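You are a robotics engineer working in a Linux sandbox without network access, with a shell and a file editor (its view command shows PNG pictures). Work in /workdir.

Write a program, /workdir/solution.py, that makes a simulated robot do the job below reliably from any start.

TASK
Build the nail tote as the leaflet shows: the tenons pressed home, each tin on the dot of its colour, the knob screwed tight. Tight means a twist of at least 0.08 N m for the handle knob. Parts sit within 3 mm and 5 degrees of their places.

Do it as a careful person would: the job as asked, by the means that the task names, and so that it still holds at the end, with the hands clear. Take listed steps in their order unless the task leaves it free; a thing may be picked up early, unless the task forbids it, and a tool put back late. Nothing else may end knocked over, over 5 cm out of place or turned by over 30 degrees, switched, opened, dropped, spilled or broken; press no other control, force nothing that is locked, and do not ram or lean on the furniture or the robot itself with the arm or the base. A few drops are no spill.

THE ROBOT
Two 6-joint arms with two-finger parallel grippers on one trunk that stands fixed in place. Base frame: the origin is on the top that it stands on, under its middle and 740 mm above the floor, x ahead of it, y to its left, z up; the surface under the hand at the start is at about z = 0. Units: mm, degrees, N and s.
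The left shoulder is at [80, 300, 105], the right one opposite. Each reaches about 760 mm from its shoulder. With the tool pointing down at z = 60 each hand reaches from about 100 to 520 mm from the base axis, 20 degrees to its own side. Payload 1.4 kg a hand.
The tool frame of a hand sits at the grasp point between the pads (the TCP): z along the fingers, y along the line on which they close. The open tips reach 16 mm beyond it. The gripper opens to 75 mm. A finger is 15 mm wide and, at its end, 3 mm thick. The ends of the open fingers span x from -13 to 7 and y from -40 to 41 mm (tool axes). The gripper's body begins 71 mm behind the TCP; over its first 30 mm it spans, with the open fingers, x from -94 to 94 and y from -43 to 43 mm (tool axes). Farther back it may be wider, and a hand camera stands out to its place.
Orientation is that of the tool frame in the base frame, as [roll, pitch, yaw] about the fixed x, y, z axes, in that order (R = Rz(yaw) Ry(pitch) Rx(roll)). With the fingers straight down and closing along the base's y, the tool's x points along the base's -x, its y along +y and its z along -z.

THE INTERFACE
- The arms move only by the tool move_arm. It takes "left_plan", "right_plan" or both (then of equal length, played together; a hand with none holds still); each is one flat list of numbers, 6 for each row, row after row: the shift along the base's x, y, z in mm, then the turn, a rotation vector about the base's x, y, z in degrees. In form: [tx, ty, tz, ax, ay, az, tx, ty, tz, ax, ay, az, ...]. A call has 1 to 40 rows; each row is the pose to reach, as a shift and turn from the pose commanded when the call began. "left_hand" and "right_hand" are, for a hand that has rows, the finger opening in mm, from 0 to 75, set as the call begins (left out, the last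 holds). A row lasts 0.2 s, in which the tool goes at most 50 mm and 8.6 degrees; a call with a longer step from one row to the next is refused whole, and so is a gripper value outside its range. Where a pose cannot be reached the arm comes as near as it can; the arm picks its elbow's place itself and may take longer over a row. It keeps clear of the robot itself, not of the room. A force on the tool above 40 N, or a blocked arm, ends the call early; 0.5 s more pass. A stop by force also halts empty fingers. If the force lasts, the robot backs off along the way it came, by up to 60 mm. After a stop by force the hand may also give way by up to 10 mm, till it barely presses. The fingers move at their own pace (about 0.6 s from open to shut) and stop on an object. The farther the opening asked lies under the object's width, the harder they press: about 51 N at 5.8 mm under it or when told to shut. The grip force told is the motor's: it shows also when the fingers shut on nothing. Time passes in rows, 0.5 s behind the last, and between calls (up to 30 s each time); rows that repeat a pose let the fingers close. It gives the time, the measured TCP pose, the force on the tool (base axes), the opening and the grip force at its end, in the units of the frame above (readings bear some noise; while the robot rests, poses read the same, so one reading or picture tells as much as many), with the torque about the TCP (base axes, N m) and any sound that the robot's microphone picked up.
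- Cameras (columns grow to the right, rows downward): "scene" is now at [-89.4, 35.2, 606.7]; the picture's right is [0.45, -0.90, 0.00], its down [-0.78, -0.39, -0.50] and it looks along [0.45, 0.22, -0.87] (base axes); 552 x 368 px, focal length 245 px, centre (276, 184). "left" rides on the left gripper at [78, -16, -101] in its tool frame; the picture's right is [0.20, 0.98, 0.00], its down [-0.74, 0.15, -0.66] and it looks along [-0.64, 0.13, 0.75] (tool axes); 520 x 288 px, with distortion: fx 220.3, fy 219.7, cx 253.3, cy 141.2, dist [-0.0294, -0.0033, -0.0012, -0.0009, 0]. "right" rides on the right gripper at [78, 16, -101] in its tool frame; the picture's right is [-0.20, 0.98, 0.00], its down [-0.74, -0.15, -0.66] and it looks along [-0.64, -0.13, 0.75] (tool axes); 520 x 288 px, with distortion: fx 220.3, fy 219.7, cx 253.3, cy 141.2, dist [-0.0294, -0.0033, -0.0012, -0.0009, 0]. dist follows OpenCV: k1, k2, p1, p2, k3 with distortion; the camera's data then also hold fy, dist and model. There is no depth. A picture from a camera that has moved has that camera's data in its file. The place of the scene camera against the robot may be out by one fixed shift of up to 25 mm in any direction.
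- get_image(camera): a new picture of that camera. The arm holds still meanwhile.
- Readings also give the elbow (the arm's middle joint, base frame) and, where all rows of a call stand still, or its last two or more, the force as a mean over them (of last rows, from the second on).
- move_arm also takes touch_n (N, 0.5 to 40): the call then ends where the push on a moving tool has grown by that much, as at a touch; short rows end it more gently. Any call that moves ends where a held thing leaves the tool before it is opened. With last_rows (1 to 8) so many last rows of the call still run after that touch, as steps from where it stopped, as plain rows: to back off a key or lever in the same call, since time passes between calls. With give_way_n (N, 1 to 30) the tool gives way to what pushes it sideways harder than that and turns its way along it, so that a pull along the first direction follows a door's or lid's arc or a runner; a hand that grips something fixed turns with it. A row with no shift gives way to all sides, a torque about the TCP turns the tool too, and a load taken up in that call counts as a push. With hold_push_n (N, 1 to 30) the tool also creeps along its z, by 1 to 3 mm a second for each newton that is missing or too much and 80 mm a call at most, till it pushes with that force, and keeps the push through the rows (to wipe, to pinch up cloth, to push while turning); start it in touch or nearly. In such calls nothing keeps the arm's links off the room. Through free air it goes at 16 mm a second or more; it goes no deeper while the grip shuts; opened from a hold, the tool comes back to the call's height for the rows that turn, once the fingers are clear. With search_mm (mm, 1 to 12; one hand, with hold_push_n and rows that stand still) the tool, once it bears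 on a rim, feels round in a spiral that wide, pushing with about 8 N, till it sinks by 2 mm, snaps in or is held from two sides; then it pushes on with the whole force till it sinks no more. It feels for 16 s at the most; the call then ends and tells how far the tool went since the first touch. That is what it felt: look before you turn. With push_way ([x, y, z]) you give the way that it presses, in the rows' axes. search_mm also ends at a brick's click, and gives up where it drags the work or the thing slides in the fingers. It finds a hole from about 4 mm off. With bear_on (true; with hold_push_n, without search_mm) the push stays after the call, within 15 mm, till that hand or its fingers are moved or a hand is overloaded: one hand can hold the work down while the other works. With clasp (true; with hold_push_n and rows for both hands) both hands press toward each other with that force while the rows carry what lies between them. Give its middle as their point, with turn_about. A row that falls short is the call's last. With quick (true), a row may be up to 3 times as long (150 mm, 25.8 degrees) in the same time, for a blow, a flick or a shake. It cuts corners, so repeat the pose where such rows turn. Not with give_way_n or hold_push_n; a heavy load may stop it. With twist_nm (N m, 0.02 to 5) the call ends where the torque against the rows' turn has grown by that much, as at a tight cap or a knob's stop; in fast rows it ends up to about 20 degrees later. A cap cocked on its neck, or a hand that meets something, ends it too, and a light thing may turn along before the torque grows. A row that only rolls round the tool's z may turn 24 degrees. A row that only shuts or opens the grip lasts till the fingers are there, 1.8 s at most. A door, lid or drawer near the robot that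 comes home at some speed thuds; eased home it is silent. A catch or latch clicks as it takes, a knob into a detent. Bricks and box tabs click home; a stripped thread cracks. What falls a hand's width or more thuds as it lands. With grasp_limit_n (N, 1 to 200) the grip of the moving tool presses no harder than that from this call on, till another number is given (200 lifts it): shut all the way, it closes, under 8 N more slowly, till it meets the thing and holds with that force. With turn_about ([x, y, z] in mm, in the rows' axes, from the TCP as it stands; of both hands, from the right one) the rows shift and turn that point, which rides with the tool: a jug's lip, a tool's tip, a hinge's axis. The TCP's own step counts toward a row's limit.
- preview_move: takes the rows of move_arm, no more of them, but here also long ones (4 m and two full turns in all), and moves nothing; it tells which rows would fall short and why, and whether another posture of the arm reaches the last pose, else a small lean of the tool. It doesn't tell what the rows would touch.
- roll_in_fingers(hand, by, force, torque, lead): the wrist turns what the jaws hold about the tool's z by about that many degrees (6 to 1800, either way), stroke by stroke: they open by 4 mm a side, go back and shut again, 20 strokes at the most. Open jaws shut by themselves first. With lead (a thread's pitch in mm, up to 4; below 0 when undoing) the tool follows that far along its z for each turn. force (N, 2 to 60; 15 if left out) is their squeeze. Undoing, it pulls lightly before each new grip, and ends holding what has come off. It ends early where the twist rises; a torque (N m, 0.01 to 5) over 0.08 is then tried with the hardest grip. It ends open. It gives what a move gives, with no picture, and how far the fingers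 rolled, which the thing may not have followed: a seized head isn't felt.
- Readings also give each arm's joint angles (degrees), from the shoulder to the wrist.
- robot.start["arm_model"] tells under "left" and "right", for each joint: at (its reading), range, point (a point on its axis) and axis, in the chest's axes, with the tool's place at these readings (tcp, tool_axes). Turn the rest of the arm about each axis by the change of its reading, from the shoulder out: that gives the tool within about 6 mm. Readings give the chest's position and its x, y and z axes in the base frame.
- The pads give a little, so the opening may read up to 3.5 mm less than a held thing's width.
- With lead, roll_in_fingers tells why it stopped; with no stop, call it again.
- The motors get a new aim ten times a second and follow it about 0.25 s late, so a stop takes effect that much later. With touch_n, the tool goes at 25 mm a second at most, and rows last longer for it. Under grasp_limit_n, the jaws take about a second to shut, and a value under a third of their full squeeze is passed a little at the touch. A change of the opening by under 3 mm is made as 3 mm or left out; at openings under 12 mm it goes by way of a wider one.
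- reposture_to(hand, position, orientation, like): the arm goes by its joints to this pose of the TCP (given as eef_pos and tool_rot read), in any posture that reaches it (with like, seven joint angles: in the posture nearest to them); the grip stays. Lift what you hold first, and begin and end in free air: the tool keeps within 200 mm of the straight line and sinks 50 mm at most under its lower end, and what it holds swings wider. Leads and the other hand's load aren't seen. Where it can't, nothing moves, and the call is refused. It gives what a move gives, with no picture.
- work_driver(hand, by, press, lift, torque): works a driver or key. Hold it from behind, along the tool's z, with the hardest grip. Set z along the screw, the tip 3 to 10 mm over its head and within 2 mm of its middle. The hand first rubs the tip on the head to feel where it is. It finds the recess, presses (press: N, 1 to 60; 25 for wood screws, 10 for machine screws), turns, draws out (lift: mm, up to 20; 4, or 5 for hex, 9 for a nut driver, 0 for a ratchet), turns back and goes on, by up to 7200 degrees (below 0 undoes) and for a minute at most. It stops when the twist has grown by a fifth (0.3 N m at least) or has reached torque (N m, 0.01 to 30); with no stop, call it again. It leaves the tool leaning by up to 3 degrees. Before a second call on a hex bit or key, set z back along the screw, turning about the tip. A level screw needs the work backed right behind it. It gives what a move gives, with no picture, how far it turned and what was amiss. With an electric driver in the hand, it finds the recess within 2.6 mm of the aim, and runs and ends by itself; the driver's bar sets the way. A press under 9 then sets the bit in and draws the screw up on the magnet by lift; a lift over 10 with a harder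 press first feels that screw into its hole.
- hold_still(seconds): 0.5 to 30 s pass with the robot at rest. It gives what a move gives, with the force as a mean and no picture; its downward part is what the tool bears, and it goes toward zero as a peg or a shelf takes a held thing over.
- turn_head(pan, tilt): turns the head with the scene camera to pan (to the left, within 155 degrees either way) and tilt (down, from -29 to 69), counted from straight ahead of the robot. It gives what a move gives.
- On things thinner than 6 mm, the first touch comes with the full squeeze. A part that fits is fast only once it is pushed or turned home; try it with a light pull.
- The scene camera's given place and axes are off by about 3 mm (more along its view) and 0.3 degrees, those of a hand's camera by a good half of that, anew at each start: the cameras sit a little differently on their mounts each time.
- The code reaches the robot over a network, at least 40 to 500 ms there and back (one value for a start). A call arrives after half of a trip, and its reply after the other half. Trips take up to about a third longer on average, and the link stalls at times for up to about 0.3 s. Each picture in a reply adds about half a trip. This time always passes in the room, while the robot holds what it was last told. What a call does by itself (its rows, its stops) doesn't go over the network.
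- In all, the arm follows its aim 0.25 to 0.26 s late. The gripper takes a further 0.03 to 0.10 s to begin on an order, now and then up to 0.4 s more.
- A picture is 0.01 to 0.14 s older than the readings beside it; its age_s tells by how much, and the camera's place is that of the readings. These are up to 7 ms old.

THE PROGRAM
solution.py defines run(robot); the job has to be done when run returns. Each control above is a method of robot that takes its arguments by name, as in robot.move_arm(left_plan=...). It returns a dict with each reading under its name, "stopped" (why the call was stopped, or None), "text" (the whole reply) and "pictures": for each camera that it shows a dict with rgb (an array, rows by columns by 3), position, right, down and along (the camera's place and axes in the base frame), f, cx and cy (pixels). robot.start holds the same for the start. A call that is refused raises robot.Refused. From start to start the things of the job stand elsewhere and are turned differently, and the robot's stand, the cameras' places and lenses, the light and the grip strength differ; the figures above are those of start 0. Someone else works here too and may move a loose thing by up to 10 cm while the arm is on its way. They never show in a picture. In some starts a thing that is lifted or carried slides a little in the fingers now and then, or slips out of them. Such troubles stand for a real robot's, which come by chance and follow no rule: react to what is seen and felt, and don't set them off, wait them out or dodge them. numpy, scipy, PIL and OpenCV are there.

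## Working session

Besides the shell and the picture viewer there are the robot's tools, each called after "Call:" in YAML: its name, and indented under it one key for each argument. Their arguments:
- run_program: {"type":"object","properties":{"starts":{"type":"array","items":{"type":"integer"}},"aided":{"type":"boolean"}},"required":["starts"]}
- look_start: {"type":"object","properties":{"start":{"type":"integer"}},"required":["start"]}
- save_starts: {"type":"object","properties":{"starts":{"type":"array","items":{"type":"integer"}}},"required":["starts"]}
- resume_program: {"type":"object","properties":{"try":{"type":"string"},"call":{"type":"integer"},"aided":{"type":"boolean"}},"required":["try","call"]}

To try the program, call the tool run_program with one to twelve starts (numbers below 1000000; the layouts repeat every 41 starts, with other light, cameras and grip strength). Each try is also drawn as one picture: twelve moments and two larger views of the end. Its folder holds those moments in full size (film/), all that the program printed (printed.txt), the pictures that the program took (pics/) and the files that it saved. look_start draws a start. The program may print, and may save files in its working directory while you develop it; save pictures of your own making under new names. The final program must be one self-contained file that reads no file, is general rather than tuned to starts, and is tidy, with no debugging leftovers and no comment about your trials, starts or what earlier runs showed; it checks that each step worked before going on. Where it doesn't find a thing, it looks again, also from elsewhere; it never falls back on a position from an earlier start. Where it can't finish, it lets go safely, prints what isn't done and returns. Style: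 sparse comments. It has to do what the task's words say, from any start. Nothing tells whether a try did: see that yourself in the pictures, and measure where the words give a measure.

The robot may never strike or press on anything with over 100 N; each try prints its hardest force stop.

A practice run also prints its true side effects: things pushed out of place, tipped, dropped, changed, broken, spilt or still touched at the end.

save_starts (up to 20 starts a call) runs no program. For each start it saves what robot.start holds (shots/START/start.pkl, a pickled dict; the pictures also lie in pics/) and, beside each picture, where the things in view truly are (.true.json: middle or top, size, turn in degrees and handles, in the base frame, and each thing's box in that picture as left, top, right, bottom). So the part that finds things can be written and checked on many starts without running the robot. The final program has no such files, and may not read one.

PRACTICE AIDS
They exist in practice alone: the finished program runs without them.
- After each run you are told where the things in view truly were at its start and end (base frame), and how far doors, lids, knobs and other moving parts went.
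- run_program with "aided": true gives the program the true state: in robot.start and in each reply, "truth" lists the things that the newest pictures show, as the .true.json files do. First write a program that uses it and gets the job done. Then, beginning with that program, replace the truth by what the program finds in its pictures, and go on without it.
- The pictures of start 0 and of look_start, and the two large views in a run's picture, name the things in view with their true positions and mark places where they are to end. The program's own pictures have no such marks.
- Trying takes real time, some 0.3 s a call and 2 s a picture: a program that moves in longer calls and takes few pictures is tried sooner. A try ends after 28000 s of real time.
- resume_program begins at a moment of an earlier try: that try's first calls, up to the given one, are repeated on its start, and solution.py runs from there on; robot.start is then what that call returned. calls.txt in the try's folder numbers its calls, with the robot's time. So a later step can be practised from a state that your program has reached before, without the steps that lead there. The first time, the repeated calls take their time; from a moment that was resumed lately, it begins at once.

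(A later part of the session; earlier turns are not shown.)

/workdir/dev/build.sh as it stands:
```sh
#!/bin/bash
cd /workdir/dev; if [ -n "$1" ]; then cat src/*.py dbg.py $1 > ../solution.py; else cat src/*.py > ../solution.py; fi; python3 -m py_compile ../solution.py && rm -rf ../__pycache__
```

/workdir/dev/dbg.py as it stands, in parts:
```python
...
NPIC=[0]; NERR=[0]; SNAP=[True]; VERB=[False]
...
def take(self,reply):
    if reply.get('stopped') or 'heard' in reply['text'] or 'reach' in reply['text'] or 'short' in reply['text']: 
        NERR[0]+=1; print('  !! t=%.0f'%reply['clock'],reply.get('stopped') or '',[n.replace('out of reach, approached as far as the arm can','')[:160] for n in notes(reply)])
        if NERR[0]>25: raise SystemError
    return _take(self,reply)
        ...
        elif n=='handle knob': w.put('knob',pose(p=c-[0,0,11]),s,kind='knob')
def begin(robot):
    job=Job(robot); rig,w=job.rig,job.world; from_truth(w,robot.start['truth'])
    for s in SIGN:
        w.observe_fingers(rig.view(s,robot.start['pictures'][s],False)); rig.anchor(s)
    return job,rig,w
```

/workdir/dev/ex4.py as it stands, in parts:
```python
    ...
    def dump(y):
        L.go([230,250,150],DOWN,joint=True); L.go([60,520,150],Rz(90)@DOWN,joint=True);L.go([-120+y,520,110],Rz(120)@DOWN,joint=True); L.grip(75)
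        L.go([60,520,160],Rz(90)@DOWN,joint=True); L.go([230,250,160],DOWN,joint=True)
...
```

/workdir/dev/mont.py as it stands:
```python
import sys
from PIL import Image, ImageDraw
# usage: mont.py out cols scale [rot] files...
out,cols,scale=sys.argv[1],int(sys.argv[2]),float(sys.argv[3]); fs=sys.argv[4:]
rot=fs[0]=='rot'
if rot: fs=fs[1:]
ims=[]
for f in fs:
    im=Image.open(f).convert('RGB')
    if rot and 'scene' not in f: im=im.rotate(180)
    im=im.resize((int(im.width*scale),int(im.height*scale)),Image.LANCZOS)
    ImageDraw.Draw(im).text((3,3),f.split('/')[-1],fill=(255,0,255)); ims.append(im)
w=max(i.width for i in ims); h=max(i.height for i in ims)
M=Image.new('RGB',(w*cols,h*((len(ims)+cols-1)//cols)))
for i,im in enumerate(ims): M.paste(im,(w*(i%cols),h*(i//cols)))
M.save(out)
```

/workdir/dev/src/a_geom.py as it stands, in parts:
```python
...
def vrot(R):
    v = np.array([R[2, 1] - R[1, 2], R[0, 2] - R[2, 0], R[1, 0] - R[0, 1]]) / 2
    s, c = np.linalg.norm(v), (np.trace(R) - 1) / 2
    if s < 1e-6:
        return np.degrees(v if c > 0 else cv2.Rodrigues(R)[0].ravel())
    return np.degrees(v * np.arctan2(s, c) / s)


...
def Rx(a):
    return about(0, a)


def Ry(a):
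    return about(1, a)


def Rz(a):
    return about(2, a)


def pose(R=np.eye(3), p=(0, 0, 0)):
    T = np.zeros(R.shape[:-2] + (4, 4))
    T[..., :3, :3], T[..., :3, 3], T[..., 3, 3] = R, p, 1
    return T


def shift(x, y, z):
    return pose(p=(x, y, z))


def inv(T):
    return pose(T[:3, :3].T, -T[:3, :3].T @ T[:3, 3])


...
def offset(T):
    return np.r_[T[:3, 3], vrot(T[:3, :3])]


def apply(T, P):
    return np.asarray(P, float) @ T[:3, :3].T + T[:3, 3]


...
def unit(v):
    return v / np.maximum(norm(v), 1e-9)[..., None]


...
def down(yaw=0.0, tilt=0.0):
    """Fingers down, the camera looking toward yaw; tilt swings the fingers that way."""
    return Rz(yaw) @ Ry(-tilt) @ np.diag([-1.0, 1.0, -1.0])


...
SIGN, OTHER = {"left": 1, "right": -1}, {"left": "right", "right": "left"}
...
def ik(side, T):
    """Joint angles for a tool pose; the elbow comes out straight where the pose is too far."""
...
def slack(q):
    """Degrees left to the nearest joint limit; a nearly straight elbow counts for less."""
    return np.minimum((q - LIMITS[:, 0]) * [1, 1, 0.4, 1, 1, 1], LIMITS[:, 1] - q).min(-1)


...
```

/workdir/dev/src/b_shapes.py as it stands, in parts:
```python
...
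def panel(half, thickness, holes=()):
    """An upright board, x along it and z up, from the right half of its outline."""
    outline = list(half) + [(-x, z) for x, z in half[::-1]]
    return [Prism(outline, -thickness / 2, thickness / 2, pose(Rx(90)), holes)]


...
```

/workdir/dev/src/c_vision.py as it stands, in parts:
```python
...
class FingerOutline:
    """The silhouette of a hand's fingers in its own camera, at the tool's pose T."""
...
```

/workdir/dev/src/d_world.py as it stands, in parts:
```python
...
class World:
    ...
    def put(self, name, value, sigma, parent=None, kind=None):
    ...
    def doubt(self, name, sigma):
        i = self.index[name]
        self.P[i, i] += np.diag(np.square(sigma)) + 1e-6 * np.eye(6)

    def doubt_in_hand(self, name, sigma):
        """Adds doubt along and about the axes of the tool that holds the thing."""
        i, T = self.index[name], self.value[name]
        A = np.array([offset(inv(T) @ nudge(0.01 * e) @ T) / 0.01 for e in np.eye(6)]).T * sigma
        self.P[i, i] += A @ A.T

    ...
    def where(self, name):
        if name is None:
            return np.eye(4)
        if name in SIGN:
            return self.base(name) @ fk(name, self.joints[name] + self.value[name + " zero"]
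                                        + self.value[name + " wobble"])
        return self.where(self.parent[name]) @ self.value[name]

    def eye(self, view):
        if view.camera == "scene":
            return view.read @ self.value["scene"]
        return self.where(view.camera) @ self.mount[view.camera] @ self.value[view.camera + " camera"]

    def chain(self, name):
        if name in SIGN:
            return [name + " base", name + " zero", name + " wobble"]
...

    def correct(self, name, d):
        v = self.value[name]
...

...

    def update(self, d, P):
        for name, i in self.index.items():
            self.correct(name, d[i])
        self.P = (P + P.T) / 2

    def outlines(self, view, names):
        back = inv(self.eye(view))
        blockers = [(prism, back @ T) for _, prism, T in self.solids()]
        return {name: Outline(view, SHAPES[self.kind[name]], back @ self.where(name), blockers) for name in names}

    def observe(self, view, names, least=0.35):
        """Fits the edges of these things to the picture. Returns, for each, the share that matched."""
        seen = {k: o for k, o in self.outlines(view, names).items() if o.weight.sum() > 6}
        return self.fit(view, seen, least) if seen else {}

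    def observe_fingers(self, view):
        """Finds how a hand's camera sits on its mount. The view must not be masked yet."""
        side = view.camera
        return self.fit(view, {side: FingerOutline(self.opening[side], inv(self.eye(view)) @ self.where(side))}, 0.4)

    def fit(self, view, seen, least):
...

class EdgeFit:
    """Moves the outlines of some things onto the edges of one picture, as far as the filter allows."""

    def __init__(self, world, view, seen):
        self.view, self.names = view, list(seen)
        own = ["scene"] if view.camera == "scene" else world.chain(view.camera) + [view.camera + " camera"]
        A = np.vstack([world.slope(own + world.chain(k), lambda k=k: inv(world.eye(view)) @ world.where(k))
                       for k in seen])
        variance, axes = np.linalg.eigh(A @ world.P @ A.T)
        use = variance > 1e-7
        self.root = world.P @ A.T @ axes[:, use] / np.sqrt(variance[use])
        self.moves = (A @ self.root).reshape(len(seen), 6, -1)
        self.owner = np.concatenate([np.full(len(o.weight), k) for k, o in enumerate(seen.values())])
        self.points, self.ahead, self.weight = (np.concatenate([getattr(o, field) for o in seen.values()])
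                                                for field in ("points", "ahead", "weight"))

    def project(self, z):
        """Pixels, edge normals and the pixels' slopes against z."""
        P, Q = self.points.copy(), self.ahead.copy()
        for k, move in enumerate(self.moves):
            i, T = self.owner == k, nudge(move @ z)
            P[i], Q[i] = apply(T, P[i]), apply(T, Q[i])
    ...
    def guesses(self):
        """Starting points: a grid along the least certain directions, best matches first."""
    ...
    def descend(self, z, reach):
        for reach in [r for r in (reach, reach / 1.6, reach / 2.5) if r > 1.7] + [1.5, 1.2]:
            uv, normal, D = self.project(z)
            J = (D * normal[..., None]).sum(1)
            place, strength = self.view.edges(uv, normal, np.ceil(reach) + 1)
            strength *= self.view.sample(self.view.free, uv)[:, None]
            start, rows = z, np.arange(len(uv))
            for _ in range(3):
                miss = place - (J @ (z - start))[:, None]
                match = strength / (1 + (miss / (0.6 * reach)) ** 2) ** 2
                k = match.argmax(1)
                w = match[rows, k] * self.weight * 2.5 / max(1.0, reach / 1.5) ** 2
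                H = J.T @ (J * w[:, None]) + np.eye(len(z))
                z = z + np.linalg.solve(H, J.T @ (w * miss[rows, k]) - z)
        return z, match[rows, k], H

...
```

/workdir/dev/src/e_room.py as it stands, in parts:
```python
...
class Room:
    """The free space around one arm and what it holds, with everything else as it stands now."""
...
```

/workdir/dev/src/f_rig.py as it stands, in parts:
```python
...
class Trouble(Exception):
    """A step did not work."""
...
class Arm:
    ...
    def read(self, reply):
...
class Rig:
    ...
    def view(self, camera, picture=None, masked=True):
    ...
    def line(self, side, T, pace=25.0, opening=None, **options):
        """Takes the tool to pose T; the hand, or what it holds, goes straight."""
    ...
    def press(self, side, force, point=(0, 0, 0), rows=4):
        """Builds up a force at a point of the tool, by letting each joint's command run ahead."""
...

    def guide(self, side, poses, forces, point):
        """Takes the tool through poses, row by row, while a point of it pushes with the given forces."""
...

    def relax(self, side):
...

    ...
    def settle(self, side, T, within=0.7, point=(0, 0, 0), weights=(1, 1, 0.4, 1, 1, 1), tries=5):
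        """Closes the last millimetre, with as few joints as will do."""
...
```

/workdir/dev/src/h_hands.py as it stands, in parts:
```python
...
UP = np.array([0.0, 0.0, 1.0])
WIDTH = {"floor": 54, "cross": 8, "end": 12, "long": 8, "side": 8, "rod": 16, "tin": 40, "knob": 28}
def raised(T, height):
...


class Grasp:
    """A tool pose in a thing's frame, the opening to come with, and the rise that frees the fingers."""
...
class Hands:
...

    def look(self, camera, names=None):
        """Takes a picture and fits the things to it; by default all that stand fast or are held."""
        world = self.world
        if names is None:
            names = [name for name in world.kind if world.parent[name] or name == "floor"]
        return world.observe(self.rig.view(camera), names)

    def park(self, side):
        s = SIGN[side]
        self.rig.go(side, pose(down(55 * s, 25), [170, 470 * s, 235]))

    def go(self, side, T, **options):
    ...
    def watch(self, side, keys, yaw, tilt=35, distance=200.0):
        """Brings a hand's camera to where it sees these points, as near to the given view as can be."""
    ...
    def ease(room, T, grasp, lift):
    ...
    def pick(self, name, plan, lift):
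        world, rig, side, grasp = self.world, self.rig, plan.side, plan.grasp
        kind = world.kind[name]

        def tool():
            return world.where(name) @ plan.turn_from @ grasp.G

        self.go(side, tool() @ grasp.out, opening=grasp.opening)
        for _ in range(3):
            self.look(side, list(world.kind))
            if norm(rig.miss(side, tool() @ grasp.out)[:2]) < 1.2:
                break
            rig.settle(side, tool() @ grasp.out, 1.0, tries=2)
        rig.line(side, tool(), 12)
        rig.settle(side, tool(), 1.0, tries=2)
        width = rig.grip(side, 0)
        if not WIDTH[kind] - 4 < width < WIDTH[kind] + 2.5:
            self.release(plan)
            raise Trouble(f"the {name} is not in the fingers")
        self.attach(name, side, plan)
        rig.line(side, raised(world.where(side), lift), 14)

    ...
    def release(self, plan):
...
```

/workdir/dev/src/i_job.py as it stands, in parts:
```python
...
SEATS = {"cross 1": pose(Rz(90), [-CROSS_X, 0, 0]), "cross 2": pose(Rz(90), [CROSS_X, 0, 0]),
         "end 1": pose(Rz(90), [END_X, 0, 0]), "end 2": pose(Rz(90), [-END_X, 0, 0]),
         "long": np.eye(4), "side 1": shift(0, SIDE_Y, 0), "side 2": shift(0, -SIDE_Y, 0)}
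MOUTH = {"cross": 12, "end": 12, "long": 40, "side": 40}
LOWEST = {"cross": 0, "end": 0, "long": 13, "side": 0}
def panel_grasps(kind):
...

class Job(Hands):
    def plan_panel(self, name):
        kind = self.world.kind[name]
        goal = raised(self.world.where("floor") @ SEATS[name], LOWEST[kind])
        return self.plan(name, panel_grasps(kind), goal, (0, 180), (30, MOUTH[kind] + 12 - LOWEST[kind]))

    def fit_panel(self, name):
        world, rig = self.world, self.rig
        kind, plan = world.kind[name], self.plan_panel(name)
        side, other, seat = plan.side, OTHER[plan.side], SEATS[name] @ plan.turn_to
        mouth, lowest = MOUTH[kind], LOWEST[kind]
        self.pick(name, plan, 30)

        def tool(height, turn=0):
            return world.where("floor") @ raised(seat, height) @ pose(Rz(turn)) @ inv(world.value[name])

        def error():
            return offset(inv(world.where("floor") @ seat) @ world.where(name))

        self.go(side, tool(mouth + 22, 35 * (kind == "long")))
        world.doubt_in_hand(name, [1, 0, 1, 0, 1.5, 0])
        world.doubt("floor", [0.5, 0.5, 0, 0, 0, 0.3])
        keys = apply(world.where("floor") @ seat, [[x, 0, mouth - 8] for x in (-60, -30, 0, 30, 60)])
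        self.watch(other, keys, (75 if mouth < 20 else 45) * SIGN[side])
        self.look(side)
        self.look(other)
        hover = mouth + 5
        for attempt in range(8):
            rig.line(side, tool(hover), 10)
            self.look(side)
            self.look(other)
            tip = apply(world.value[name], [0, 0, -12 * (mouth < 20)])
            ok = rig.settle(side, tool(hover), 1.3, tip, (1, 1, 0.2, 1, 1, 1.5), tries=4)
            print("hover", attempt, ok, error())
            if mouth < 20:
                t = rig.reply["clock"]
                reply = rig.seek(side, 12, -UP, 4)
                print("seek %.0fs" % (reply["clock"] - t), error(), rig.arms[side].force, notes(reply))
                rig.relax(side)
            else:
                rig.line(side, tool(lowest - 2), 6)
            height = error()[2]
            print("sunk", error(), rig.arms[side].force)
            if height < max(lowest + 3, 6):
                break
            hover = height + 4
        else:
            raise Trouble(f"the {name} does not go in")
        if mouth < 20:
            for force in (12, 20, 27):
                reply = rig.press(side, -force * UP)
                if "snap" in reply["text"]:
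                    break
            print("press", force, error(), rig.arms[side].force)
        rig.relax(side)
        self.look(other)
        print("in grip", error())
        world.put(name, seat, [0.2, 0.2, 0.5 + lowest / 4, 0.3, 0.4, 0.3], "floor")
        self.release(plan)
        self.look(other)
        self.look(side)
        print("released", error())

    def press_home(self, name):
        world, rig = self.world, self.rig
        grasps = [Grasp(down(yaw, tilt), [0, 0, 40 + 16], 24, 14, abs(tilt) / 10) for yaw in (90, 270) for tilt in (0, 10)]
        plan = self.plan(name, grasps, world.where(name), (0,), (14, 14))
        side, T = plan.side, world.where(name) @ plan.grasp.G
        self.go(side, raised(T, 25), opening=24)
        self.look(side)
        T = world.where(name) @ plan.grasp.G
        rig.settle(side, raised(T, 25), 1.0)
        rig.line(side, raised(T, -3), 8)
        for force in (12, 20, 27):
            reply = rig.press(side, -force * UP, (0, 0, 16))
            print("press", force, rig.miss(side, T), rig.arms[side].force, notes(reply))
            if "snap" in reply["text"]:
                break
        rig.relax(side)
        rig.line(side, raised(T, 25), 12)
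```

```bash
cd /workdir; cat runs/013_start3/printed.txt | cut -c1-200
```

```text
== cross 1 pic 4 t 25.7
1 1 True v0 [-2.6 -2.4  3.5] [-2.9 -2.5 -1.4] [-3.9  5.  -4.9] [-3.3  6.2 -4.7] [ 2.1  3.1 -3.9] [  2.8   3.8 -11.3] [ 2.8  3.6  0.6  0.7 -0.   0.1] OK
-1 1 True v0 [-4.6 -3.2  3.8] [-4.9 -0.5 -4.7] [-5.9  3.4 -5.2] [-6.   5.3 -5.1] [ 1.5  3.6 -4.2] [  2.8   3.  -10.9] [-2.7  3.1  0.8  0.4  0.4  0.3] OK
1 -1 True v0 [-3.9 -2.5  3.2] [-2.6 -0.8 -4.7] [-2.5  4.4 -3.6] [-2.8  4.5 -5.8] [ 4.   2.6 -3.2] [  5.1   1.8 -10.6] [ 5.  -1.6  1.1 -0.4 -0.6 -0.3] OK
-1 -1 True v0 [-3.6 -2.5  3.1] [-5.1 -2.1 -1.2] [-2.3  5.3 -3.7] [-5.2  6.6 -4.8] [ 0.3  3.8 -4.6] [  1.1   4.9 -10.7] [-1.1 -4.3  1.1 -1.   0.2  0.7] OK
  !! t=139  ['heard: snap']
press 14 [ 1.5 -1.5  0.6 -0.6 -0.5 -0. ] [-1.6 -0.1 18.6] left 0.0 11.787030171238008
== cross 2 pic 18 t 141.3
1 1 True v0 [-3.5 -2.6  4.2] [-1.  -1.1 -3.8] [-1.9  0.2 -4.8] [-0.2  3.4 -3.4] [ 1.8  1.7 -2.6] [  3.3   1.4 -11.4] [ 3.3  1.1  0.5 -0.  -0.1  0.6] OK
-1 1 True v0 [-2.9 -2.   4.1] [-8.7 -1.2 -4.5] [-8.5  0.3 -4.8] [-8.5  3.7 -4.1] [ 0.5  3.  -5.1] [  1.3   1.2 -11.4] [-1.3  1.   0.5  0.1  0.2 -0.3] OK
skip 1 -1 -3.122296322803578
-1 -1 False v0 [-3.9 -2.6  0.5] [-6.  -0.4 -5.1] [-7.5  7.  -2.9] [-5.4  8.5 -6.2] [ 0.7  6.2 -4.9] [  1.3   7.1 -11.1] [-1.3 -6.8  0.8 -1.1 -0.1  0.1] OK
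  !! t=239  ['heard: snap']
press 17 [ 1.9 -1.1  1.3 -0.5 -0.6  0.2] [ 0.2 -0.9 21.4] left 0.0 11.822112185192521
== end 1 pic 29 t 241.7
1 1 True v0 [-3.2 -2.1  5.7] [-4.7  0.7  0.3] [-3.4  2.7  0.4] [-2.8  9.   1.1] [ 6.1 -4.5  1.2] [15.  -6.8  2.2] [14.6 -6.7 12.9 -2.1 -2.8  0.7] FAIL
-1 1 True v0 [-5.  -2.7  3.3] [-2.8 -0.6  0.3] [-3.5  6.1  0.7] [-3.5  8.1  1. ] [-2.7  8.8  0.7] [-1.2  6.8 -0.1] [ 0.9  6.2 12.2  0.2 -0.5 -0.9] FAIL
skip 1 -1 1.0506440030279407
-1 -1 True v0 [-4.9 -3.1  5.5] [-5.2 -3.5 -0.2] [ 0.3 11.4 -2.7] [-1.2 12.8 -4.8] [ 0.2  9.4 -4.4] [ 4.9  9.7 -9.5] [-4.7 -9.8  2.2 -1.3  0.2 -0.6] OK
  !! t=334  ['heard: snap']
press 17 [ 0.5 -1.6  2.8 -0.5  0.2  0.4] [-1.6  1.3 17.9] left 2.0 9.98227711381087
== end 2 pic 40 t 336.3
  see 45 r 
  see 47 r 
1 1 True v0 [-2.7 -1.8  3.9] [-2.6  2.  -1.2] [-1.3  4.  -1.6] [-1.2  7.7 -0.6] [20.  -3.9 -0.8] [22.5 -2.7  3.2] [21.6 -2.6 13.  -0.9 -4.4  0.1] FAIL
-1 1 True v0 [-5.1 -2.5  5.2] [-3.2 -0.7 -0.2] [-4.4  2.6 -0.2] [-4.5  2.   0.3] [-3.1  3.9 -0. ] [-3.8  1.6 -0.5] [ 3.4  1.1 12.2 -0.1 -1.2 -0.9] FAIL
1 -1 True v0 [-5.4 -2.5  5.1] [-3.8 -3.4 -0.3] [-4.4  7.  -1.1] [-1.9 11.5 -4.1] [ 5.  10.1 -1.8] [ 5.8  8.2 -7.1] [ 5.7 -7.1  4.2 -1.3 -1.  -1.4] OK
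-1 -1 False v0 [-3.3 -0.1  3.8] [-1.9 -2.2  0.1] [-5.7  8.9 -4.1] [-6.3  9.3 -3.1] [ 1.9  5.6 -3.1] [ 3.8  7.7 -9.6] [-3.7 -7.3  2.  -1.2  0.6  0.3] OK
  see 54 l 
  !! t=440  ['heard: snap']
press 14 [ 0.8  0.2 -0.6  0.5  0.4 -0.2] [-1.3  0.7 18.2] left 1.0 10.746473086551818
```

```bash
cd /workdir; python3 dev/mont.py /tmp/a.png 2 0.75 runs/013_start3/o03[34]*.jpg runs/013_start3/o04[67]*.jpg
```

```text
(no output)
```

View /tmp/a.png

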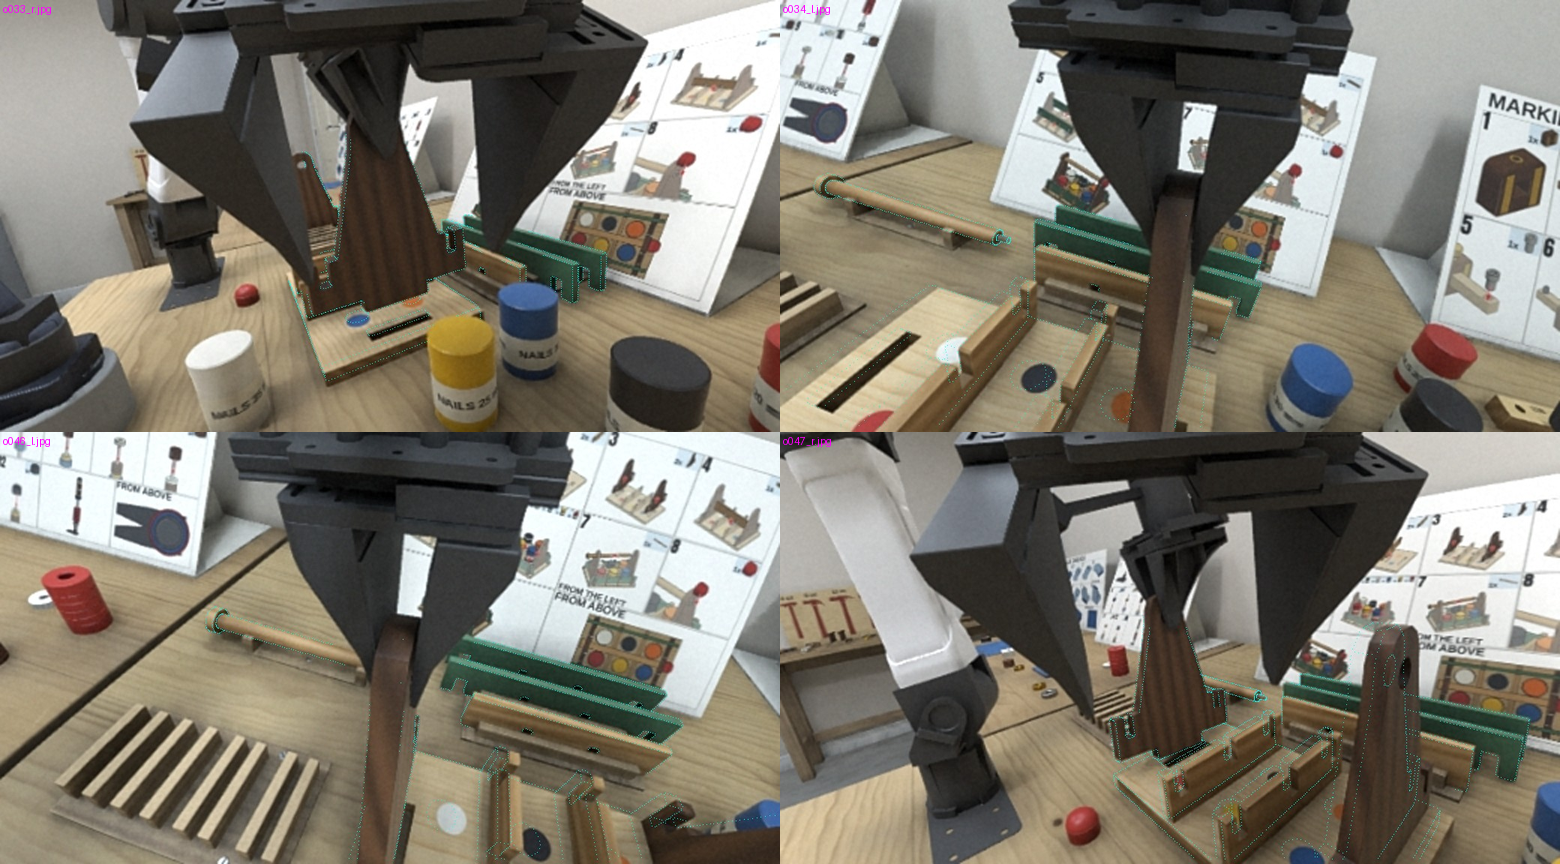

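```bash
cd /workdir/dev
python3 - <<'E'
p='src/d_world.py'; s=open(p).read()
a=s.index('    def observe('); b=s.index('    def observe_fingers(')
s=s[:a]+'''    def observe(self, view, names, surprises=()):
        """Fits the edges of these things to the picture. Returns, for each, the share that matched.

        A surprise is a thing that may have moved more than the filter expects; it has to earn its place.
        """
        seen = {k: o for k, o in self.outlines(view, names).items() if o.weight.sum() > 6}
        if not seen:
            return {}
        calm, fits = self.P, [EdgeFit(self, view, seen)]
        for name in surprises:
            moved = [k for k in seen if name in self.chain(k)]
            if moved:
                self.P = calm.copy()
                self.unsettle(name, 5.0)
                fits.append(EdgeFit(self, view, seen))
                fits[-1].score -= 5 + 0.04 * sum(seen[k].weight.sum() for k in moved)
        self.P = calm
        return self.accept(max(fits, key=lambda fit: fit.score), 0.3)

    def unsettle(self, name, size):
        """A held thing may slide between the pads, any other on the table."""
        if self.parent[name] in SIGN:
            self.doubt_in_hand(name, size * np.array([1, 0.03, 1, 0.08, 0.8, 0.08]))
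        else:
            self.doubt(name, size * np.array([1, 1, 0, 0, 0, 0.5]))

'''+s[b:]
a=s.index('        return self.fit(view, {side'); b=s.index('class EdgeFit')
s=s[:a]+'''        fingers = FingerOutline(self.opening[side], inv(self.eye(view)) @ self.where(side))
        return self.accept(EdgeFit(self, view, {side: fingers}), 0.4)

    def accept(self, fit, least):
        if fit.cover < least:
            return {}
        for name, i in self.index.items():
            self.correct(name, fit.root[i] @ fit.z)
        P = fit.P - fit.root @ (np.eye(len(fit.z)) - np.linalg.inv(fit.H)) @ fit.root.T
        self.P = (P + P.T) / 2
        return fit.shares


'''+s[b:]
a=s.index('    def update('); b=s.index('    def outlines(')
s=s[:a]+s[b:]
s=s.replace('''        self.view, self.names = view, list(seen)
''','''        self.view, self.P = view, world.P
''')
s=s.replace('''                                                for field in ("points", "ahead", "weight"))
''','''                                                for field in ("points", "ahead", "weight"))
        starts, reach = self.guesses()
        self.score, self.z, match, self.H = max((self.descend(z, reach) for z in starts), key=lambda r: r[0])
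        self.cover = np.average(match, weights=self.weight)
        self.shares = {name: np.average(match[self.owner == k], weights=self.weight[self.owner == k])
                       for k, name in enumerate(seen)}
''')
a=s.index('        return z, match[rows, k], H')
s=s[:a]+'''        return match[rows, k] @ self.weight - 0.4 * z @ z, z, match[rows, k], H


'''
open(p,'w').write(s)

p='src/h_hands.py'; s=open(p).read()
a=s.index('    def look('); b=s.index('    def park(')
s=s[:a]+'''    def look(self, camera, *loose):
        """Takes a picture and fits to it the tote, the racked and held things, and these loose ones."""
        world = self.world
        names = [name for name in world.kind if world.parent[name] or name in ("floor", *loose)]
        surprises = [name for name in names if world.parent[name] in (None, *SIGN)]
        return world.observe(self.rig.view(camera), names, surprises)

'''+s[b:]
s=s.replace('self.look(side, list(world.kind))','self.look(side, name)')
open(p,'w').write(s)

p='src/i_job.py'; s=open(p).read()
a=s.index('class Job(')
s=s[:a]+'''class Job(Hands):
    def plan_panel(self, name):
        kind = self.world.kind[name]
        goal = raised(self.world.where("floor") @ SEATS[name], LOWEST[kind])
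        return self.plan(name, panel_grasps(kind), goal, (0, 180), (30, MOUTH[kind] + 12 - LOWEST[kind]))

    def tool_for(self, name, T):
        """The tool pose that brings a held thing to a pose in the tote's frame."""
        return self.world.where("floor") @ T @ inv(self.world.value[name])

    def in_tote(self, name):
        return inv(self.world.where("floor")) @ self.world.where(name)

    def look_both(self, side):
        self.look(side)
        self.look(OTHER[side])

    def fit_panel(self, name):
        world, rig = self.world, self.rig
        kind, plan = world.kind[name], self.plan_panel(name)
        side, seat, mouth = plan.side, SEATS[name] @ plan.turn_to, MOUTH[kind]
        self.pick(name, plan, 30)
        self.go(side, self.tool_for(name, raised(seat, mouth + 22) @ pose(Rz(35 * (kind == "long")))))
        keys = apply(world.where("floor") @ seat, [[x, 0, mouth - 8] for x in (-60, -30, 0, 30, 60)])
        self.watch(OTHER[side], keys, (75 if mouth < 20 else 45) * SIGN[side])
        world.unsettle(name, 1.0)
        self.look_both(side)
        if not (self.enter_tenon if mouth < 20 else self.enter_notches)(name, side, seat):
            raise Trouble(f"the {name} does not go in")
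        world.put(name, seat, [0.2, 0.2, 0.8, 0.4, 0.4, 0.3], "floor")
        self.release(plan)
        world.unsettle("floor", 1.5)
        self.look_both(side)

    def enter_tenon(self, name, side, seat):
        """Dips one corner of the tenon into the slot, pushes it into the slot's corner and rights the panel."""
        world, rig, half = self.world, self.rig, WIDTH[self.world.kind[name]] / 2
        room = Room(world, side, without=(name, "floor"), loaded=False)

        def tipped(signs, along, across, height, nod, lean):
            corner = np.array([30, half, -12]) * signs
            T = pose(Ry(nod * signs[0]) @ Rx(-lean * signs[1]), np.array([30 - along, half - across, height]) * signs)
            return self.tool_for(name, seat @ T @ shift(*-corner))

        inset = 1 + 0.45 * half
        stages = [(0, (4, inset, 4, 6, 8), (0, 0, 0)), (3, (4, inset, -0.8, 6, 8), (0, 0, -2)),
                  (3, (4, 0, -2, 6, 8), (0, 2.6, -2)), (4, (4, 0, -2.5, 6, 0), (0, 1, -1)),
                  (3, (0, 0, -3, 6, 0), (1.3, 0, -0.5)), (5, (0, 0, -8, 0, 0), (1.3, 0, -3)),
                  (3, (0, 0, -11, 0, 0), (0, 0, -4))]
        grip = inv(world.value[name])[0, 3]
        corners = sorted((-min(room.ease([tipped((a, b, 1), *stages[0][1])]), 8) - a * grip / 30, (a, b, 1))
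                         for a in (1, -1) for b in (1, -1))
        corners = [signs for cost, signs in corners if cost < 0] or [corners[0][1]]
        for _, signs in zip(range(7), itertools.cycle(corners)):
            corner = np.array([30, half, -12]) * signs
            rig.line(side, tipped(signs, 4, inset, 7, 6, 8), 12)
            self.look_both(side)
            tip = apply(world.value[name], corner)
            rig.settle(side, tipped(signs, *stages[0][1]), 1.3, tip, (0.7, 0.7, 0.5, 0.5, 0.5, 1), 3)
            axes, log = (world.where("floor") @ seat)[:3, :3] * signs, []
            for k, ((_, a, push_a), (rows, b, push_b)) in enumerate(zip(stages, stages[1:])):
                shares = (np.arange(rows) + 1)[:, None] / rows
                rig.guide(side, [tipped(signs, *v) for v in a + shares * np.subtract(b, a)],
                          (push_a + shares * np.subtract(push_b, push_a)) @ axes.T, tip)
                depth = -apply(self.in_tote(name), corner)[2]
                log.append(depth)
                if rig.arms[side].lost or (k == 2 and depth < 1.0):
                    break
            rig.relax(side)
            print("  tenon", signs, np.array(log), offset(inv(seat) @ self.in_tote(name)))
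            if self.in_tote(name)[2, 3] < 5.5:
                return True
            rig.line(side, raised(world.where(side), 8 + max(depth, 0)), 8)
            world.unsettle("floor", 1.5)
            world.unsettle(name, 1.0)
        return False

    def enter_notches(self, name, side, seat):
        """Lowers a board into its notches; where it is held up, it is set right again and wriggled."""
        world, rig, lowest = self.world, self.rig, LOWEST[self.world.kind[name]]
        hover = 44
        for attempt in range(7):
            rig.line(side, self.tool_for(name, raised(seat, hover)), 10)
            self.look_both(side)
            middle = world.value[name][:3, 3]
            rig.settle(side, self.tool_for(name, raised(seat, hover)), 0.8, middle, (1, 1, 0.2, 0.5, 0.5, 1.5), 4)
            log = [offset(inv(seat) @ self.in_tote(name))]
            for goal in (33, 13, -2):
                if max(goal, lowest - 2) < hover - 4:
                    rig.line(side, self.tool_for(name, raised(seat, max(goal, lowest - 2))), 6)
                    if self.in_tote(name)[2, 3] > max(goal, lowest - 2) + 4:
                        break
            height = self.in_tote(name)[2, 3]
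            print("  notch", log[0], offset(inv(seat) @ self.in_tote(name)))
            if height < lowest + 3.5:
                return True
            hover = height + 4
            world.unsettle("floor", 0.7)
            world.unsettle(name, 1.0)
        return False

    def press_home(self, name):
        """Presses on the middle of a panel's top edge until its tenon snaps."""
        world, rig, tall = self.world, self.rig, self.world.kind[name] == "end"
        grasps = [Grasp(down(yaw, tilt), UP * (154 if tall else 40) - 16 * down(yaw, tilt)[:, 2], 6 if tall else 24,
                        14, tilt / 10) for yaw in (range(0, 360, 15) if tall else (90, 270)) for tilt in (0, 10, 20, 30)]
        plan = self.plan(name, grasps, world.where(name), (0,), (14, 14))
        side = plan.side
        self.go(side, raised(world.where(name) @ plan.grasp.G, 15), opening=plan.grasp.opening)
        self.look(side)
        T = world.where(name) @ plan.grasp.G
        rig.settle(side, raised(T, 15), 1.2, (0, 0, 16), tries=3)
        rig.line(side, raised(T, -3), 8)
        for force in (12, 17, 22, 27):
            snapped = "snap" in rig.press(side, -force * UP, (0, 0, 16), 3)["text"]
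            if snapped or rig.arms[side].lost:
                break
        rig.relax(side)
        rig.line(side, raised(T, 15), 12)
        print("  press", name, force, snapped)
        return snapped


'''
open(p,'w').write(s)
p='dbg.py'; s=open(p).read()
s=s.replace("if reply.get('stopped') or 'heard' in reply['text']","if reply.get('stopped') or ('heard' in reply['text'] and 'heard: snap' not in reply['text'])")
s=s.replace('''def begin(robot):''','''def calib(job):
    w=job.world; c=w.where('floor')[:3,3]
    for s,views in (('left',((-40,10,230),(0,30,200))),('right',((75,35,260),(45,20,220)))):
        for yaw,tilt,d in views:
            job.watch(s,[c],yaw,tilt,d); job.look(s,*w.kind)
        job.park(s)
def begin(robot):''')
open(p,'w').write(s)
E
cat > ex7.py <<'E'
def run(robot):
    job,rig,w=begin(robot); calib(job)
    for n in SEATS:
        print('==',n,'pic',NPIC[0],'t',rig.reply['clock'])
        job.fit_panel(n)
        if n[0] in 'ce': job.press_home(n)
    job.park('left'); job.park('right')
E
./build.sh ex7.py
cat > rep.sh <<'E'
#!/bin/bash
# rep.sh [n lines]: printed.txt of the newest run number
cd /workdir/runs; L=$(ls | sed 's/_.*//' | sort -n | tail -1); for d in ${L}_*; do echo "#### $d"; tail -n ${1:-60} $d/printed.txt | cut -c1-${2:-150}; done
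E
chmod +x rep.sh
```

```text
(no output)
```

Call:
run_program:
  starts: [3,5]
  aided: true

```text
start 3: the program crashed; ended at 321 s after 205 calls; force stops 0; side effects: none; picture: runs/014_start3/film.png
truly, at the start (base frame, mm): tote floor middle [260.0, 70.0, 7.0], turned -90.0 degrees; long divider middle [385.0, 40.0, 24.0], turned -90.0 degrees; tote side middle [425.0, 40.0, 24.0], turned -90.0 degrees; tote side middle [465.0, 40.0, 24.0], turned -90.0 degrees; red nail tin middle [400.0, -234.0, 29.0], turned 117.0 degrees; yellow nail tin middle [264.0, -120.0, 29.0], turned 79.0 degrees; blue nail tin middle [329.0, -109.0, 29.0], turned -79.0 degrees; white nail tin middle [126.0, -45.0, 29.0], turned -54.0 degrees; black nail tin middle [329.0, -195.0, 29.0], turned 174.0 degrees; orange nail tin middle [171.0, -226.0, 29.0], turned -164.0 degrees; handle rod middle [409.0, 290.0, 22.0], turned 0.0 degrees; cross divider middle [260.0, 247.0, 30.0], turned -90.0 degrees; cross divider middle [260.0, 289.0, 30.0], turned -90.0 degrees; tote end middle [260.0, 331.0, 87.0], turned -90.0 degrees; tote end middle [260.0, 373.0, 87.0], turned -90.0 degrees; handle knob middle [134.0, 156.0, 11.0], turned -103.0 degrees
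truly, at the end (base frame, mm): tote floor middle [256.0, 77.0, 7.0], turned -89.0 degrees; long divider middle [385.0, 40.0, 24.0], turned -90.0 degrees; tote side middle [425.0, 40.0, 24.0], turned -90.0 degrees; tote side middle [465.0, 40.0, 24.0], turned -90.0 degrees; yellow nail tin middle [264.0, -120.0, 29.0], turned 79.0 degrees; blue nail tin middle [329.0, -109.0, 29.0], turned -79.0 degrees; white nail tin middle [126.0, -45.0, 29.0], turned -54.0 degrees; black nail tin middle [329.0, -195.0, 29.0], turned 174.0 degrees; orange nail tin middle [171.0, -226.0, 29.0], turned -164.0 degrees; handle rod middle [409.0, 290.0, 22.0], turned 0.0 degrees; cross divider middle [256.0, 108.0, 28.0], turned -89.0 degrees; cross divider middle [257.0, 46.0, 28.0], turned -90.0 degrees; tote end middle [257.0, -19.0, 85.0], turned -89.0 degrees; tote end middle [255.0, 173.0, 85.0], turned -90.0 degrees; handle knob middle [134.0, 156.0, 11.0], turned -103.0 degrees; nail tote leaflet middle [589.0, 55.0, 133.0], turned -91.0 degrees
== cross 1 pic 4 t 29.6
  tenon (1, -1, 1) [ 1.4  2.7  6.2  3.1 11.6 11. ] [ 2.5 -3.2  1.1 -0.7 -0.1 -0.3]
  press cross 1 17 True
== cross 2 pic 13 t 91.1
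  tenon (1, 1, 1) [ 3.7  4.3  3.7  3.3 11.7 10.9] [ 0.6  1.1  1.7  0.2 -0.3  0.3]
  press cross 2 17 True
== end 1 pic 21 t 152.8
  tenon (1, 1, 1) [4.7 5.2 5.  5.3 0.5 1.6] [ 4.6  4.8 10.7  0.1 -0.9  0.2]
  tenon (-1, -1, 1) [ 0.2 -0.   4.3  7.4  9.9 10.4] [-5.2 -0.6  1.9  0.1  0.5 -0.5]
  press end 1 17 True
== end 2 pic 33 t 237.2
  tenon (-1, 1, 1) [ 3.7  3.5  4.7  2.9  9.5 10.6] [-3.4  4.   1.2  0.4  0.5  0.9]
  press end 2 17 True
== long pic 43 t 300.6
  !! t=306  ['left hand : row 1 (row 1: the arm would meet the other arm; short by 11.0 mm and 3.0 degrees)']
  !! t=306  ['left hand : row 1 (row 1: the arm would meet the other arm; short by 14.0 mm and 3.0 degrees)']
  !! t=308  ['left hand : row 1 (row 1: the arm would meet the other arm; short by 13.0 mm and 3.0 degrees)']
  !! t=309  ['left hand : row 1 (row 1: the arm would meet the other arm; short by 14.0 mm and 3.0 degrees)']
  !! t=311  ['left hand : row 1 (row 1: the arm would meet the other arm; short by 14.0 mm and 4.0 degrees)']
  !! t=312  ['left hand : row 1 (row 1: the arm would meet the other arm; short by 14.0 mm and 4.0 degrees)']
  !! t=313  ['left hand : row 1 (row 1: the arm would meet the other arm; short by 15.0 mm and 1.0 degrees)']
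  !! t=314  ['left hand : row 1 (row 1: the arm would meet the other arm; short by 45.0 mm and 2.0 degrees)']
  !! t=314  ['left hand : row 1 (row 1: the arm would meet the other arm; short by 44.0 mm and 2.0 degrees)']
Traceback (most recent call last):
  File "solution.py", line 1328, in run
    job.fit_panel(n)
    ~~~~~~~~~~~~~^^^
  File "solution.py", line 1177, in fit_panel
    self.pick(name, plan, 30)
    ~~~~~~~~~^^^^^^^^^^^^^^^^
  File "solution.py", line 1120, in pick
    raise Trouble(f"the {name} is not in the fingers")
<run_path>.Trouble: the long is not in the fingers

start 5: the program ran to its end; ended at 456 s after 282 calls; force stops 0; side effects: none; picture: runs/014_start5/film.png
truly, at the start (base frame, mm): tote floor middle [316.0, 14.0, 7.0], turned -88.0 degrees; long divider middle [435.0, -10.0, 24.0], turned -90.0 degrees; tote side middle [475.0, -10.0, 24.0], turned -90.0 degrees; tote side middle [515.0, -10.0, 24.0], turned -90.0 degrees; red nail tin middle [256.0, -164.0, 29.0], turned 81.0 degrees; yellow nail tin middle [252.0, -256.0, 29.0], turned -34.0 degrees; blue nail tin middle [482.0, -299.0, 29.0], turned 15.0 degrees; white nail tin middle [127.0, 42.0, 29.0], turned -35.0 degrees; black nail tin middle [177.0, -294.0, 29.0], turned -16.0 degrees; orange nail tin middle [72.0, -110.0, 29.0], turned 24.0 degrees; handle rod middle [459.0, 240.0, 22.0], turned 0.0 degrees; cross divider middle [310.0, 197.0, 30.0], turned -90.0 degrees; cross divider middle [310.0, 239.0, 30.0], turned -90.0 degrees; tote end middle [310.0, 281.0, 87.0], turned -90.0 degrees; tote end middle [310.0, 323.0, 87.0], turned -90.0 degrees; handle knob middle [396.0, -200.0, 11.0], turned -128.0 degrees
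truly, at the end (base frame, mm): tote floor middle [312.0, 33.0, 7.0], turned -91.0 degrees; long divider middle [312.0, 33.0, 35.0], turned -90.0 degrees; tote side middle [370.0, 32.0, 35.0], turned -91.0 degrees; tote side middle [254.0, 34.0, 35.0], turned -91.0 degrees; red nail tin middle [256.0, -164.0, 29.0], turned 81.0 degrees; yellow nail tin middle [252.0, -256.0, 29.0], turned -34.0 degrees; blue nail tin middle [482.0, -299.0, 29.0], turned 15.0 degrees; white nail tin middle [127.0, 42.0, 29.0], turned -35.0 degrees; black nail tin middle [177.0, -294.0, 29.0], turned -16.0 degrees; orange nail tin middle [72.0, -110.0, 29.0], turned 24.0 degrees; handle rod middle [459.0, 240.0, 22.0], turned 0.0 degrees; cross divider middle [312.0, 64.0, 28.0], turned -91.0 degrees; cross divider middle [312.0, 2.0, 29.0], turned 89.0 degrees; tote end middle [311.0, -63.0, 85.0], turned -91.0 degrees; tote end middle [313.0, 129.0, 85.0], turned -91.0 degrees; handle knob middle [396.0, -200.0, 11.0], turned -128.0 degrees
== cross 1 pic 4 t 28.6
  tenon (1, -1, 1) [ 0.3  0.7 -0.2] [-2.  -3.5 15.4 -0.8  5.6 -0.3]
  tenon (1, 1, 1) [ 5.   5.4  4.7  4.2 11.6 11.6] [0.6 4.  1.  0.2 0.2 0.1]
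  press cross 1 17 True
== cross 2 pic 14 t 105.9
  !! t=130  ['right hand : row 20 (row 20: the arm would meet the other arm; short by 13.0 mm and 4.0 degrees)']
  tenon (1, -1, 1) [ 4.6  5.6  5.7  5.7 11.4 11.7] [ 2.2 -4.9  1.6 -1.4  0.  -0.2]
  !! t=159  ['left hand : row 1 (row 1: the arm would meet the other arm; short by 19.0 mm and 4.0 degrees)']
  !! t=160  ['left hand : row 1 (row 1: the arm would meet the other arm; short by 16.0 mm and 3.0 degrees)']
  !! t=160  ['left hand : row 1 (row 1: the arm would meet the other arm; short by 17.0 mm and 3.0 degrees)']
  !! t=161  ['left hand : row 1 (row 1: the arm would meet the other arm; short by 7.0 mm and 0.0 degrees)']
  !! t=162  ['left hand : row 1 (row 1: the arm would meet the other arm; short by 16.0 mm and 2.0 degrees)']
  press cross 2 12 False
== end 1 pic 22 t 164.3
  tenon (-1, 1, 1) [ 4.6  6.3  6.3  5.3 10.8 11.1] [-3.5  8.1  0.8  1.4  0.5 -0.4]
  press end 1 17 True
== end 2 pic 30 t 234.4
  tenon (1, 1, 1) [ 5.6  5.6  4.   2.5 10.3 10.5] [ 6.3  2.4  1.4  0.6 -0.9 -0.9]
  press end 2 12 True
== long pic 40 t 291.6
  notch [-0.6 -0.2 43.   0.2  0.4 -0.3] [ 0.2 -0.1 10.  -0.1  0.1 -0. ]
== side 1 pic 49 t 335.7
  notch [-1.  -1.3 43.4  0.2  0.3 -0.2] [ 0.9  0.1 -0.9 -0.1 -0.3 -0.1]
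== side 2 pic 58 t 380.8
  notch [ 1.6  0.9 44.4  0.6 -0.5 -0.2] [ 0.8 -0.6 18.3 -0.3 -0.1 -0.1]
  notch [ 0.1  0.2 19.3 -0.6  0.4  0.1] [ 0.4 -0.6  0.1 -0.1 -0.1 -0.1]
```

```bash
cd /workdir/dev; cat > ex10.py <<'E'
import re
def run(robot):
    job,rig,w=begin(robot); rng=np.random.default_rng(1); data=[]
    job.park('left')
    for k in range(9):
        job.park('left')
        while True:
            T=pose(down(rng.uniform(20,120),rng.uniform(10,70)),[rng.uniform(180,300),rng.uniform(-120,0),rng.uniform(130,220)])
            if Room(w,'right',75).ease([T])>12: break
        rig.go('right',T,[75,20][k%2]); qr=rig.arms['right'].q.copy(); n=0
        rig.go('left',pose(down(-40,20),[330,170,200]),20)
        arm=rig.arms['left']; S=arm.command
        while n<16:
            R=down(rng.uniform(-110,30),rng.uniform(-10,40)); goal=T[:3,3]+rng.normal(size=3)*[70,40,50]; d=unit(np.array([rng.normal()*.6,1,rng.normal()*.3]))
            P=[pose(R,goal+d*(240-6*i)) for i in range(40)]
            if min(slack(ik('left',p)) for p in P[:30:3])<2: continue
            n+=1
            rows=[np.r_[p[:3,3]-S[:3,3],vrot(p[:3,:3]@S[:3,:3].T)] for p in P]
            try: r=robot.preview_move(left_plan=[float(v) for v in np.ravel(rows)])
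            except Exception as e: print(e); continue
            t=r['text'] if isinstance(r,dict) else str(r)
            if k==0 and n<3: print(t[:500])
            data.append((qr,rig.arms['right'].opening,[ik('left',p) for p in P],t))
    pickle.dump(data,open('prev.pkl','wb'))
E
./build.sh ex10.py
```

```text
(no output)
```

Call:
run_program:
  starts: [3]
  aided: true

```text
start 3: the program ran to its end; ended at 138 s after 174 calls; force stops 0; side effects: none; picture: runs/015_start3/film.png
truly, at the start (base frame, mm): tote floor middle [260.0, 70.0, 7.0], turned -90.0 degrees; long divider middle [385.0, 40.0, 24.0], turned -90.0 degrees; tote side middle [425.0, 40.0, 24.0], turned -90.0 degrees; tote side middle [465.0, 40.0, 24.0], turned -90.0 degrees; red nail tin middle [400.0, -234.0, 29.0], turned 117.0 degrees; yellow nail tin middle [264.0, -120.0, 29.0], turned 79.0 degrees; blue nail tin middle [329.0, -109.0, 29.0], turned -79.0 degrees; white nail tin middle [126.0, -45.0, 29.0], turned -54.0 degrees; black nail tin middle [329.0, -195.0, 29.0], turned 174.0 degrees; orange nail tin middle [171.0, -226.0, 29.0], turned -164.0 degrees; handle rod middle [409.0, 290.0, 22.0], turned 0.0 degrees; cross divider middle [260.0, 247.0, 30.0], turned -90.0 degrees; cross divider middle [260.0, 289.0, 30.0], turned -90.0 degrees; tote end middle [260.0, 331.0, 87.0], turned -90.0 degrees; tote end middle [260.0, 373.0, 87.0], turned -90.0 degrees; handle knob middle [134.0, 156.0, 11.0], turned -103.0 degrees
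truly, at the end (base frame, mm): tote floor middle [260.0, 70.0, 7.0], turned -90.0 degrees; long divider middle [385.0, 40.0, 24.0], turned -90.0 degrees; tote side middle [425.0, 40.0, 24.0], turned -90.0 degrees; tote side middle [465.0, 40.0, 24.0], turned -90.0 degrees; red nail tin middle [400.0, -234.0, 29.0], turned 117.0 degrees; yellow nail tin middle [264.0, -120.0, 29.0], turned 79.0 degrees; blue nail tin middle [329.0, -109.0, 29.0], turned -79.0 degrees; white nail tin middle [126.0, -45.0, 29.0], turned -54.0 degrees; black nail tin middle [329.0, -195.0, 29.0], turned 174.0 degrees; orange nail tin middle [171.0, -226.0, 29.0], turned -164.0 degrees; handle rod middle [409.0, 290.0, 22.0], turned 0.0 degrees; cross divider middle [260.0, 247.0, 30.0], turned -90.0 degrees; cross divider middle [260.0, 289.0, 30.0], turned -90.0 degrees; tote end middle [260.0, 331.0, 87.0], turned -90.0 degrees; tote end middle [260.0, 373.0, 87.0], turned -90.0 degrees; handle knob middle [134.0, 156.0, 11.0], turned -103.0 degrees
every row is in reach
left hand would fall short: row 1, 2, 3, 4, 5, 6, 7, 8, 9, 10, 11, 12, 13, 14, 15, 16, 17, 18, 19, 20, 21, 22, 23, 24, 25, 26, 27, 28, 29, 30, 31, 32, 33, 34, 35, 36, 37, 38, 39, 40 (row 1: the arm would meet the robot's body; short by 47.0 mm and 4.0 degrees; another posture of the arm reaches the last pose)
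```

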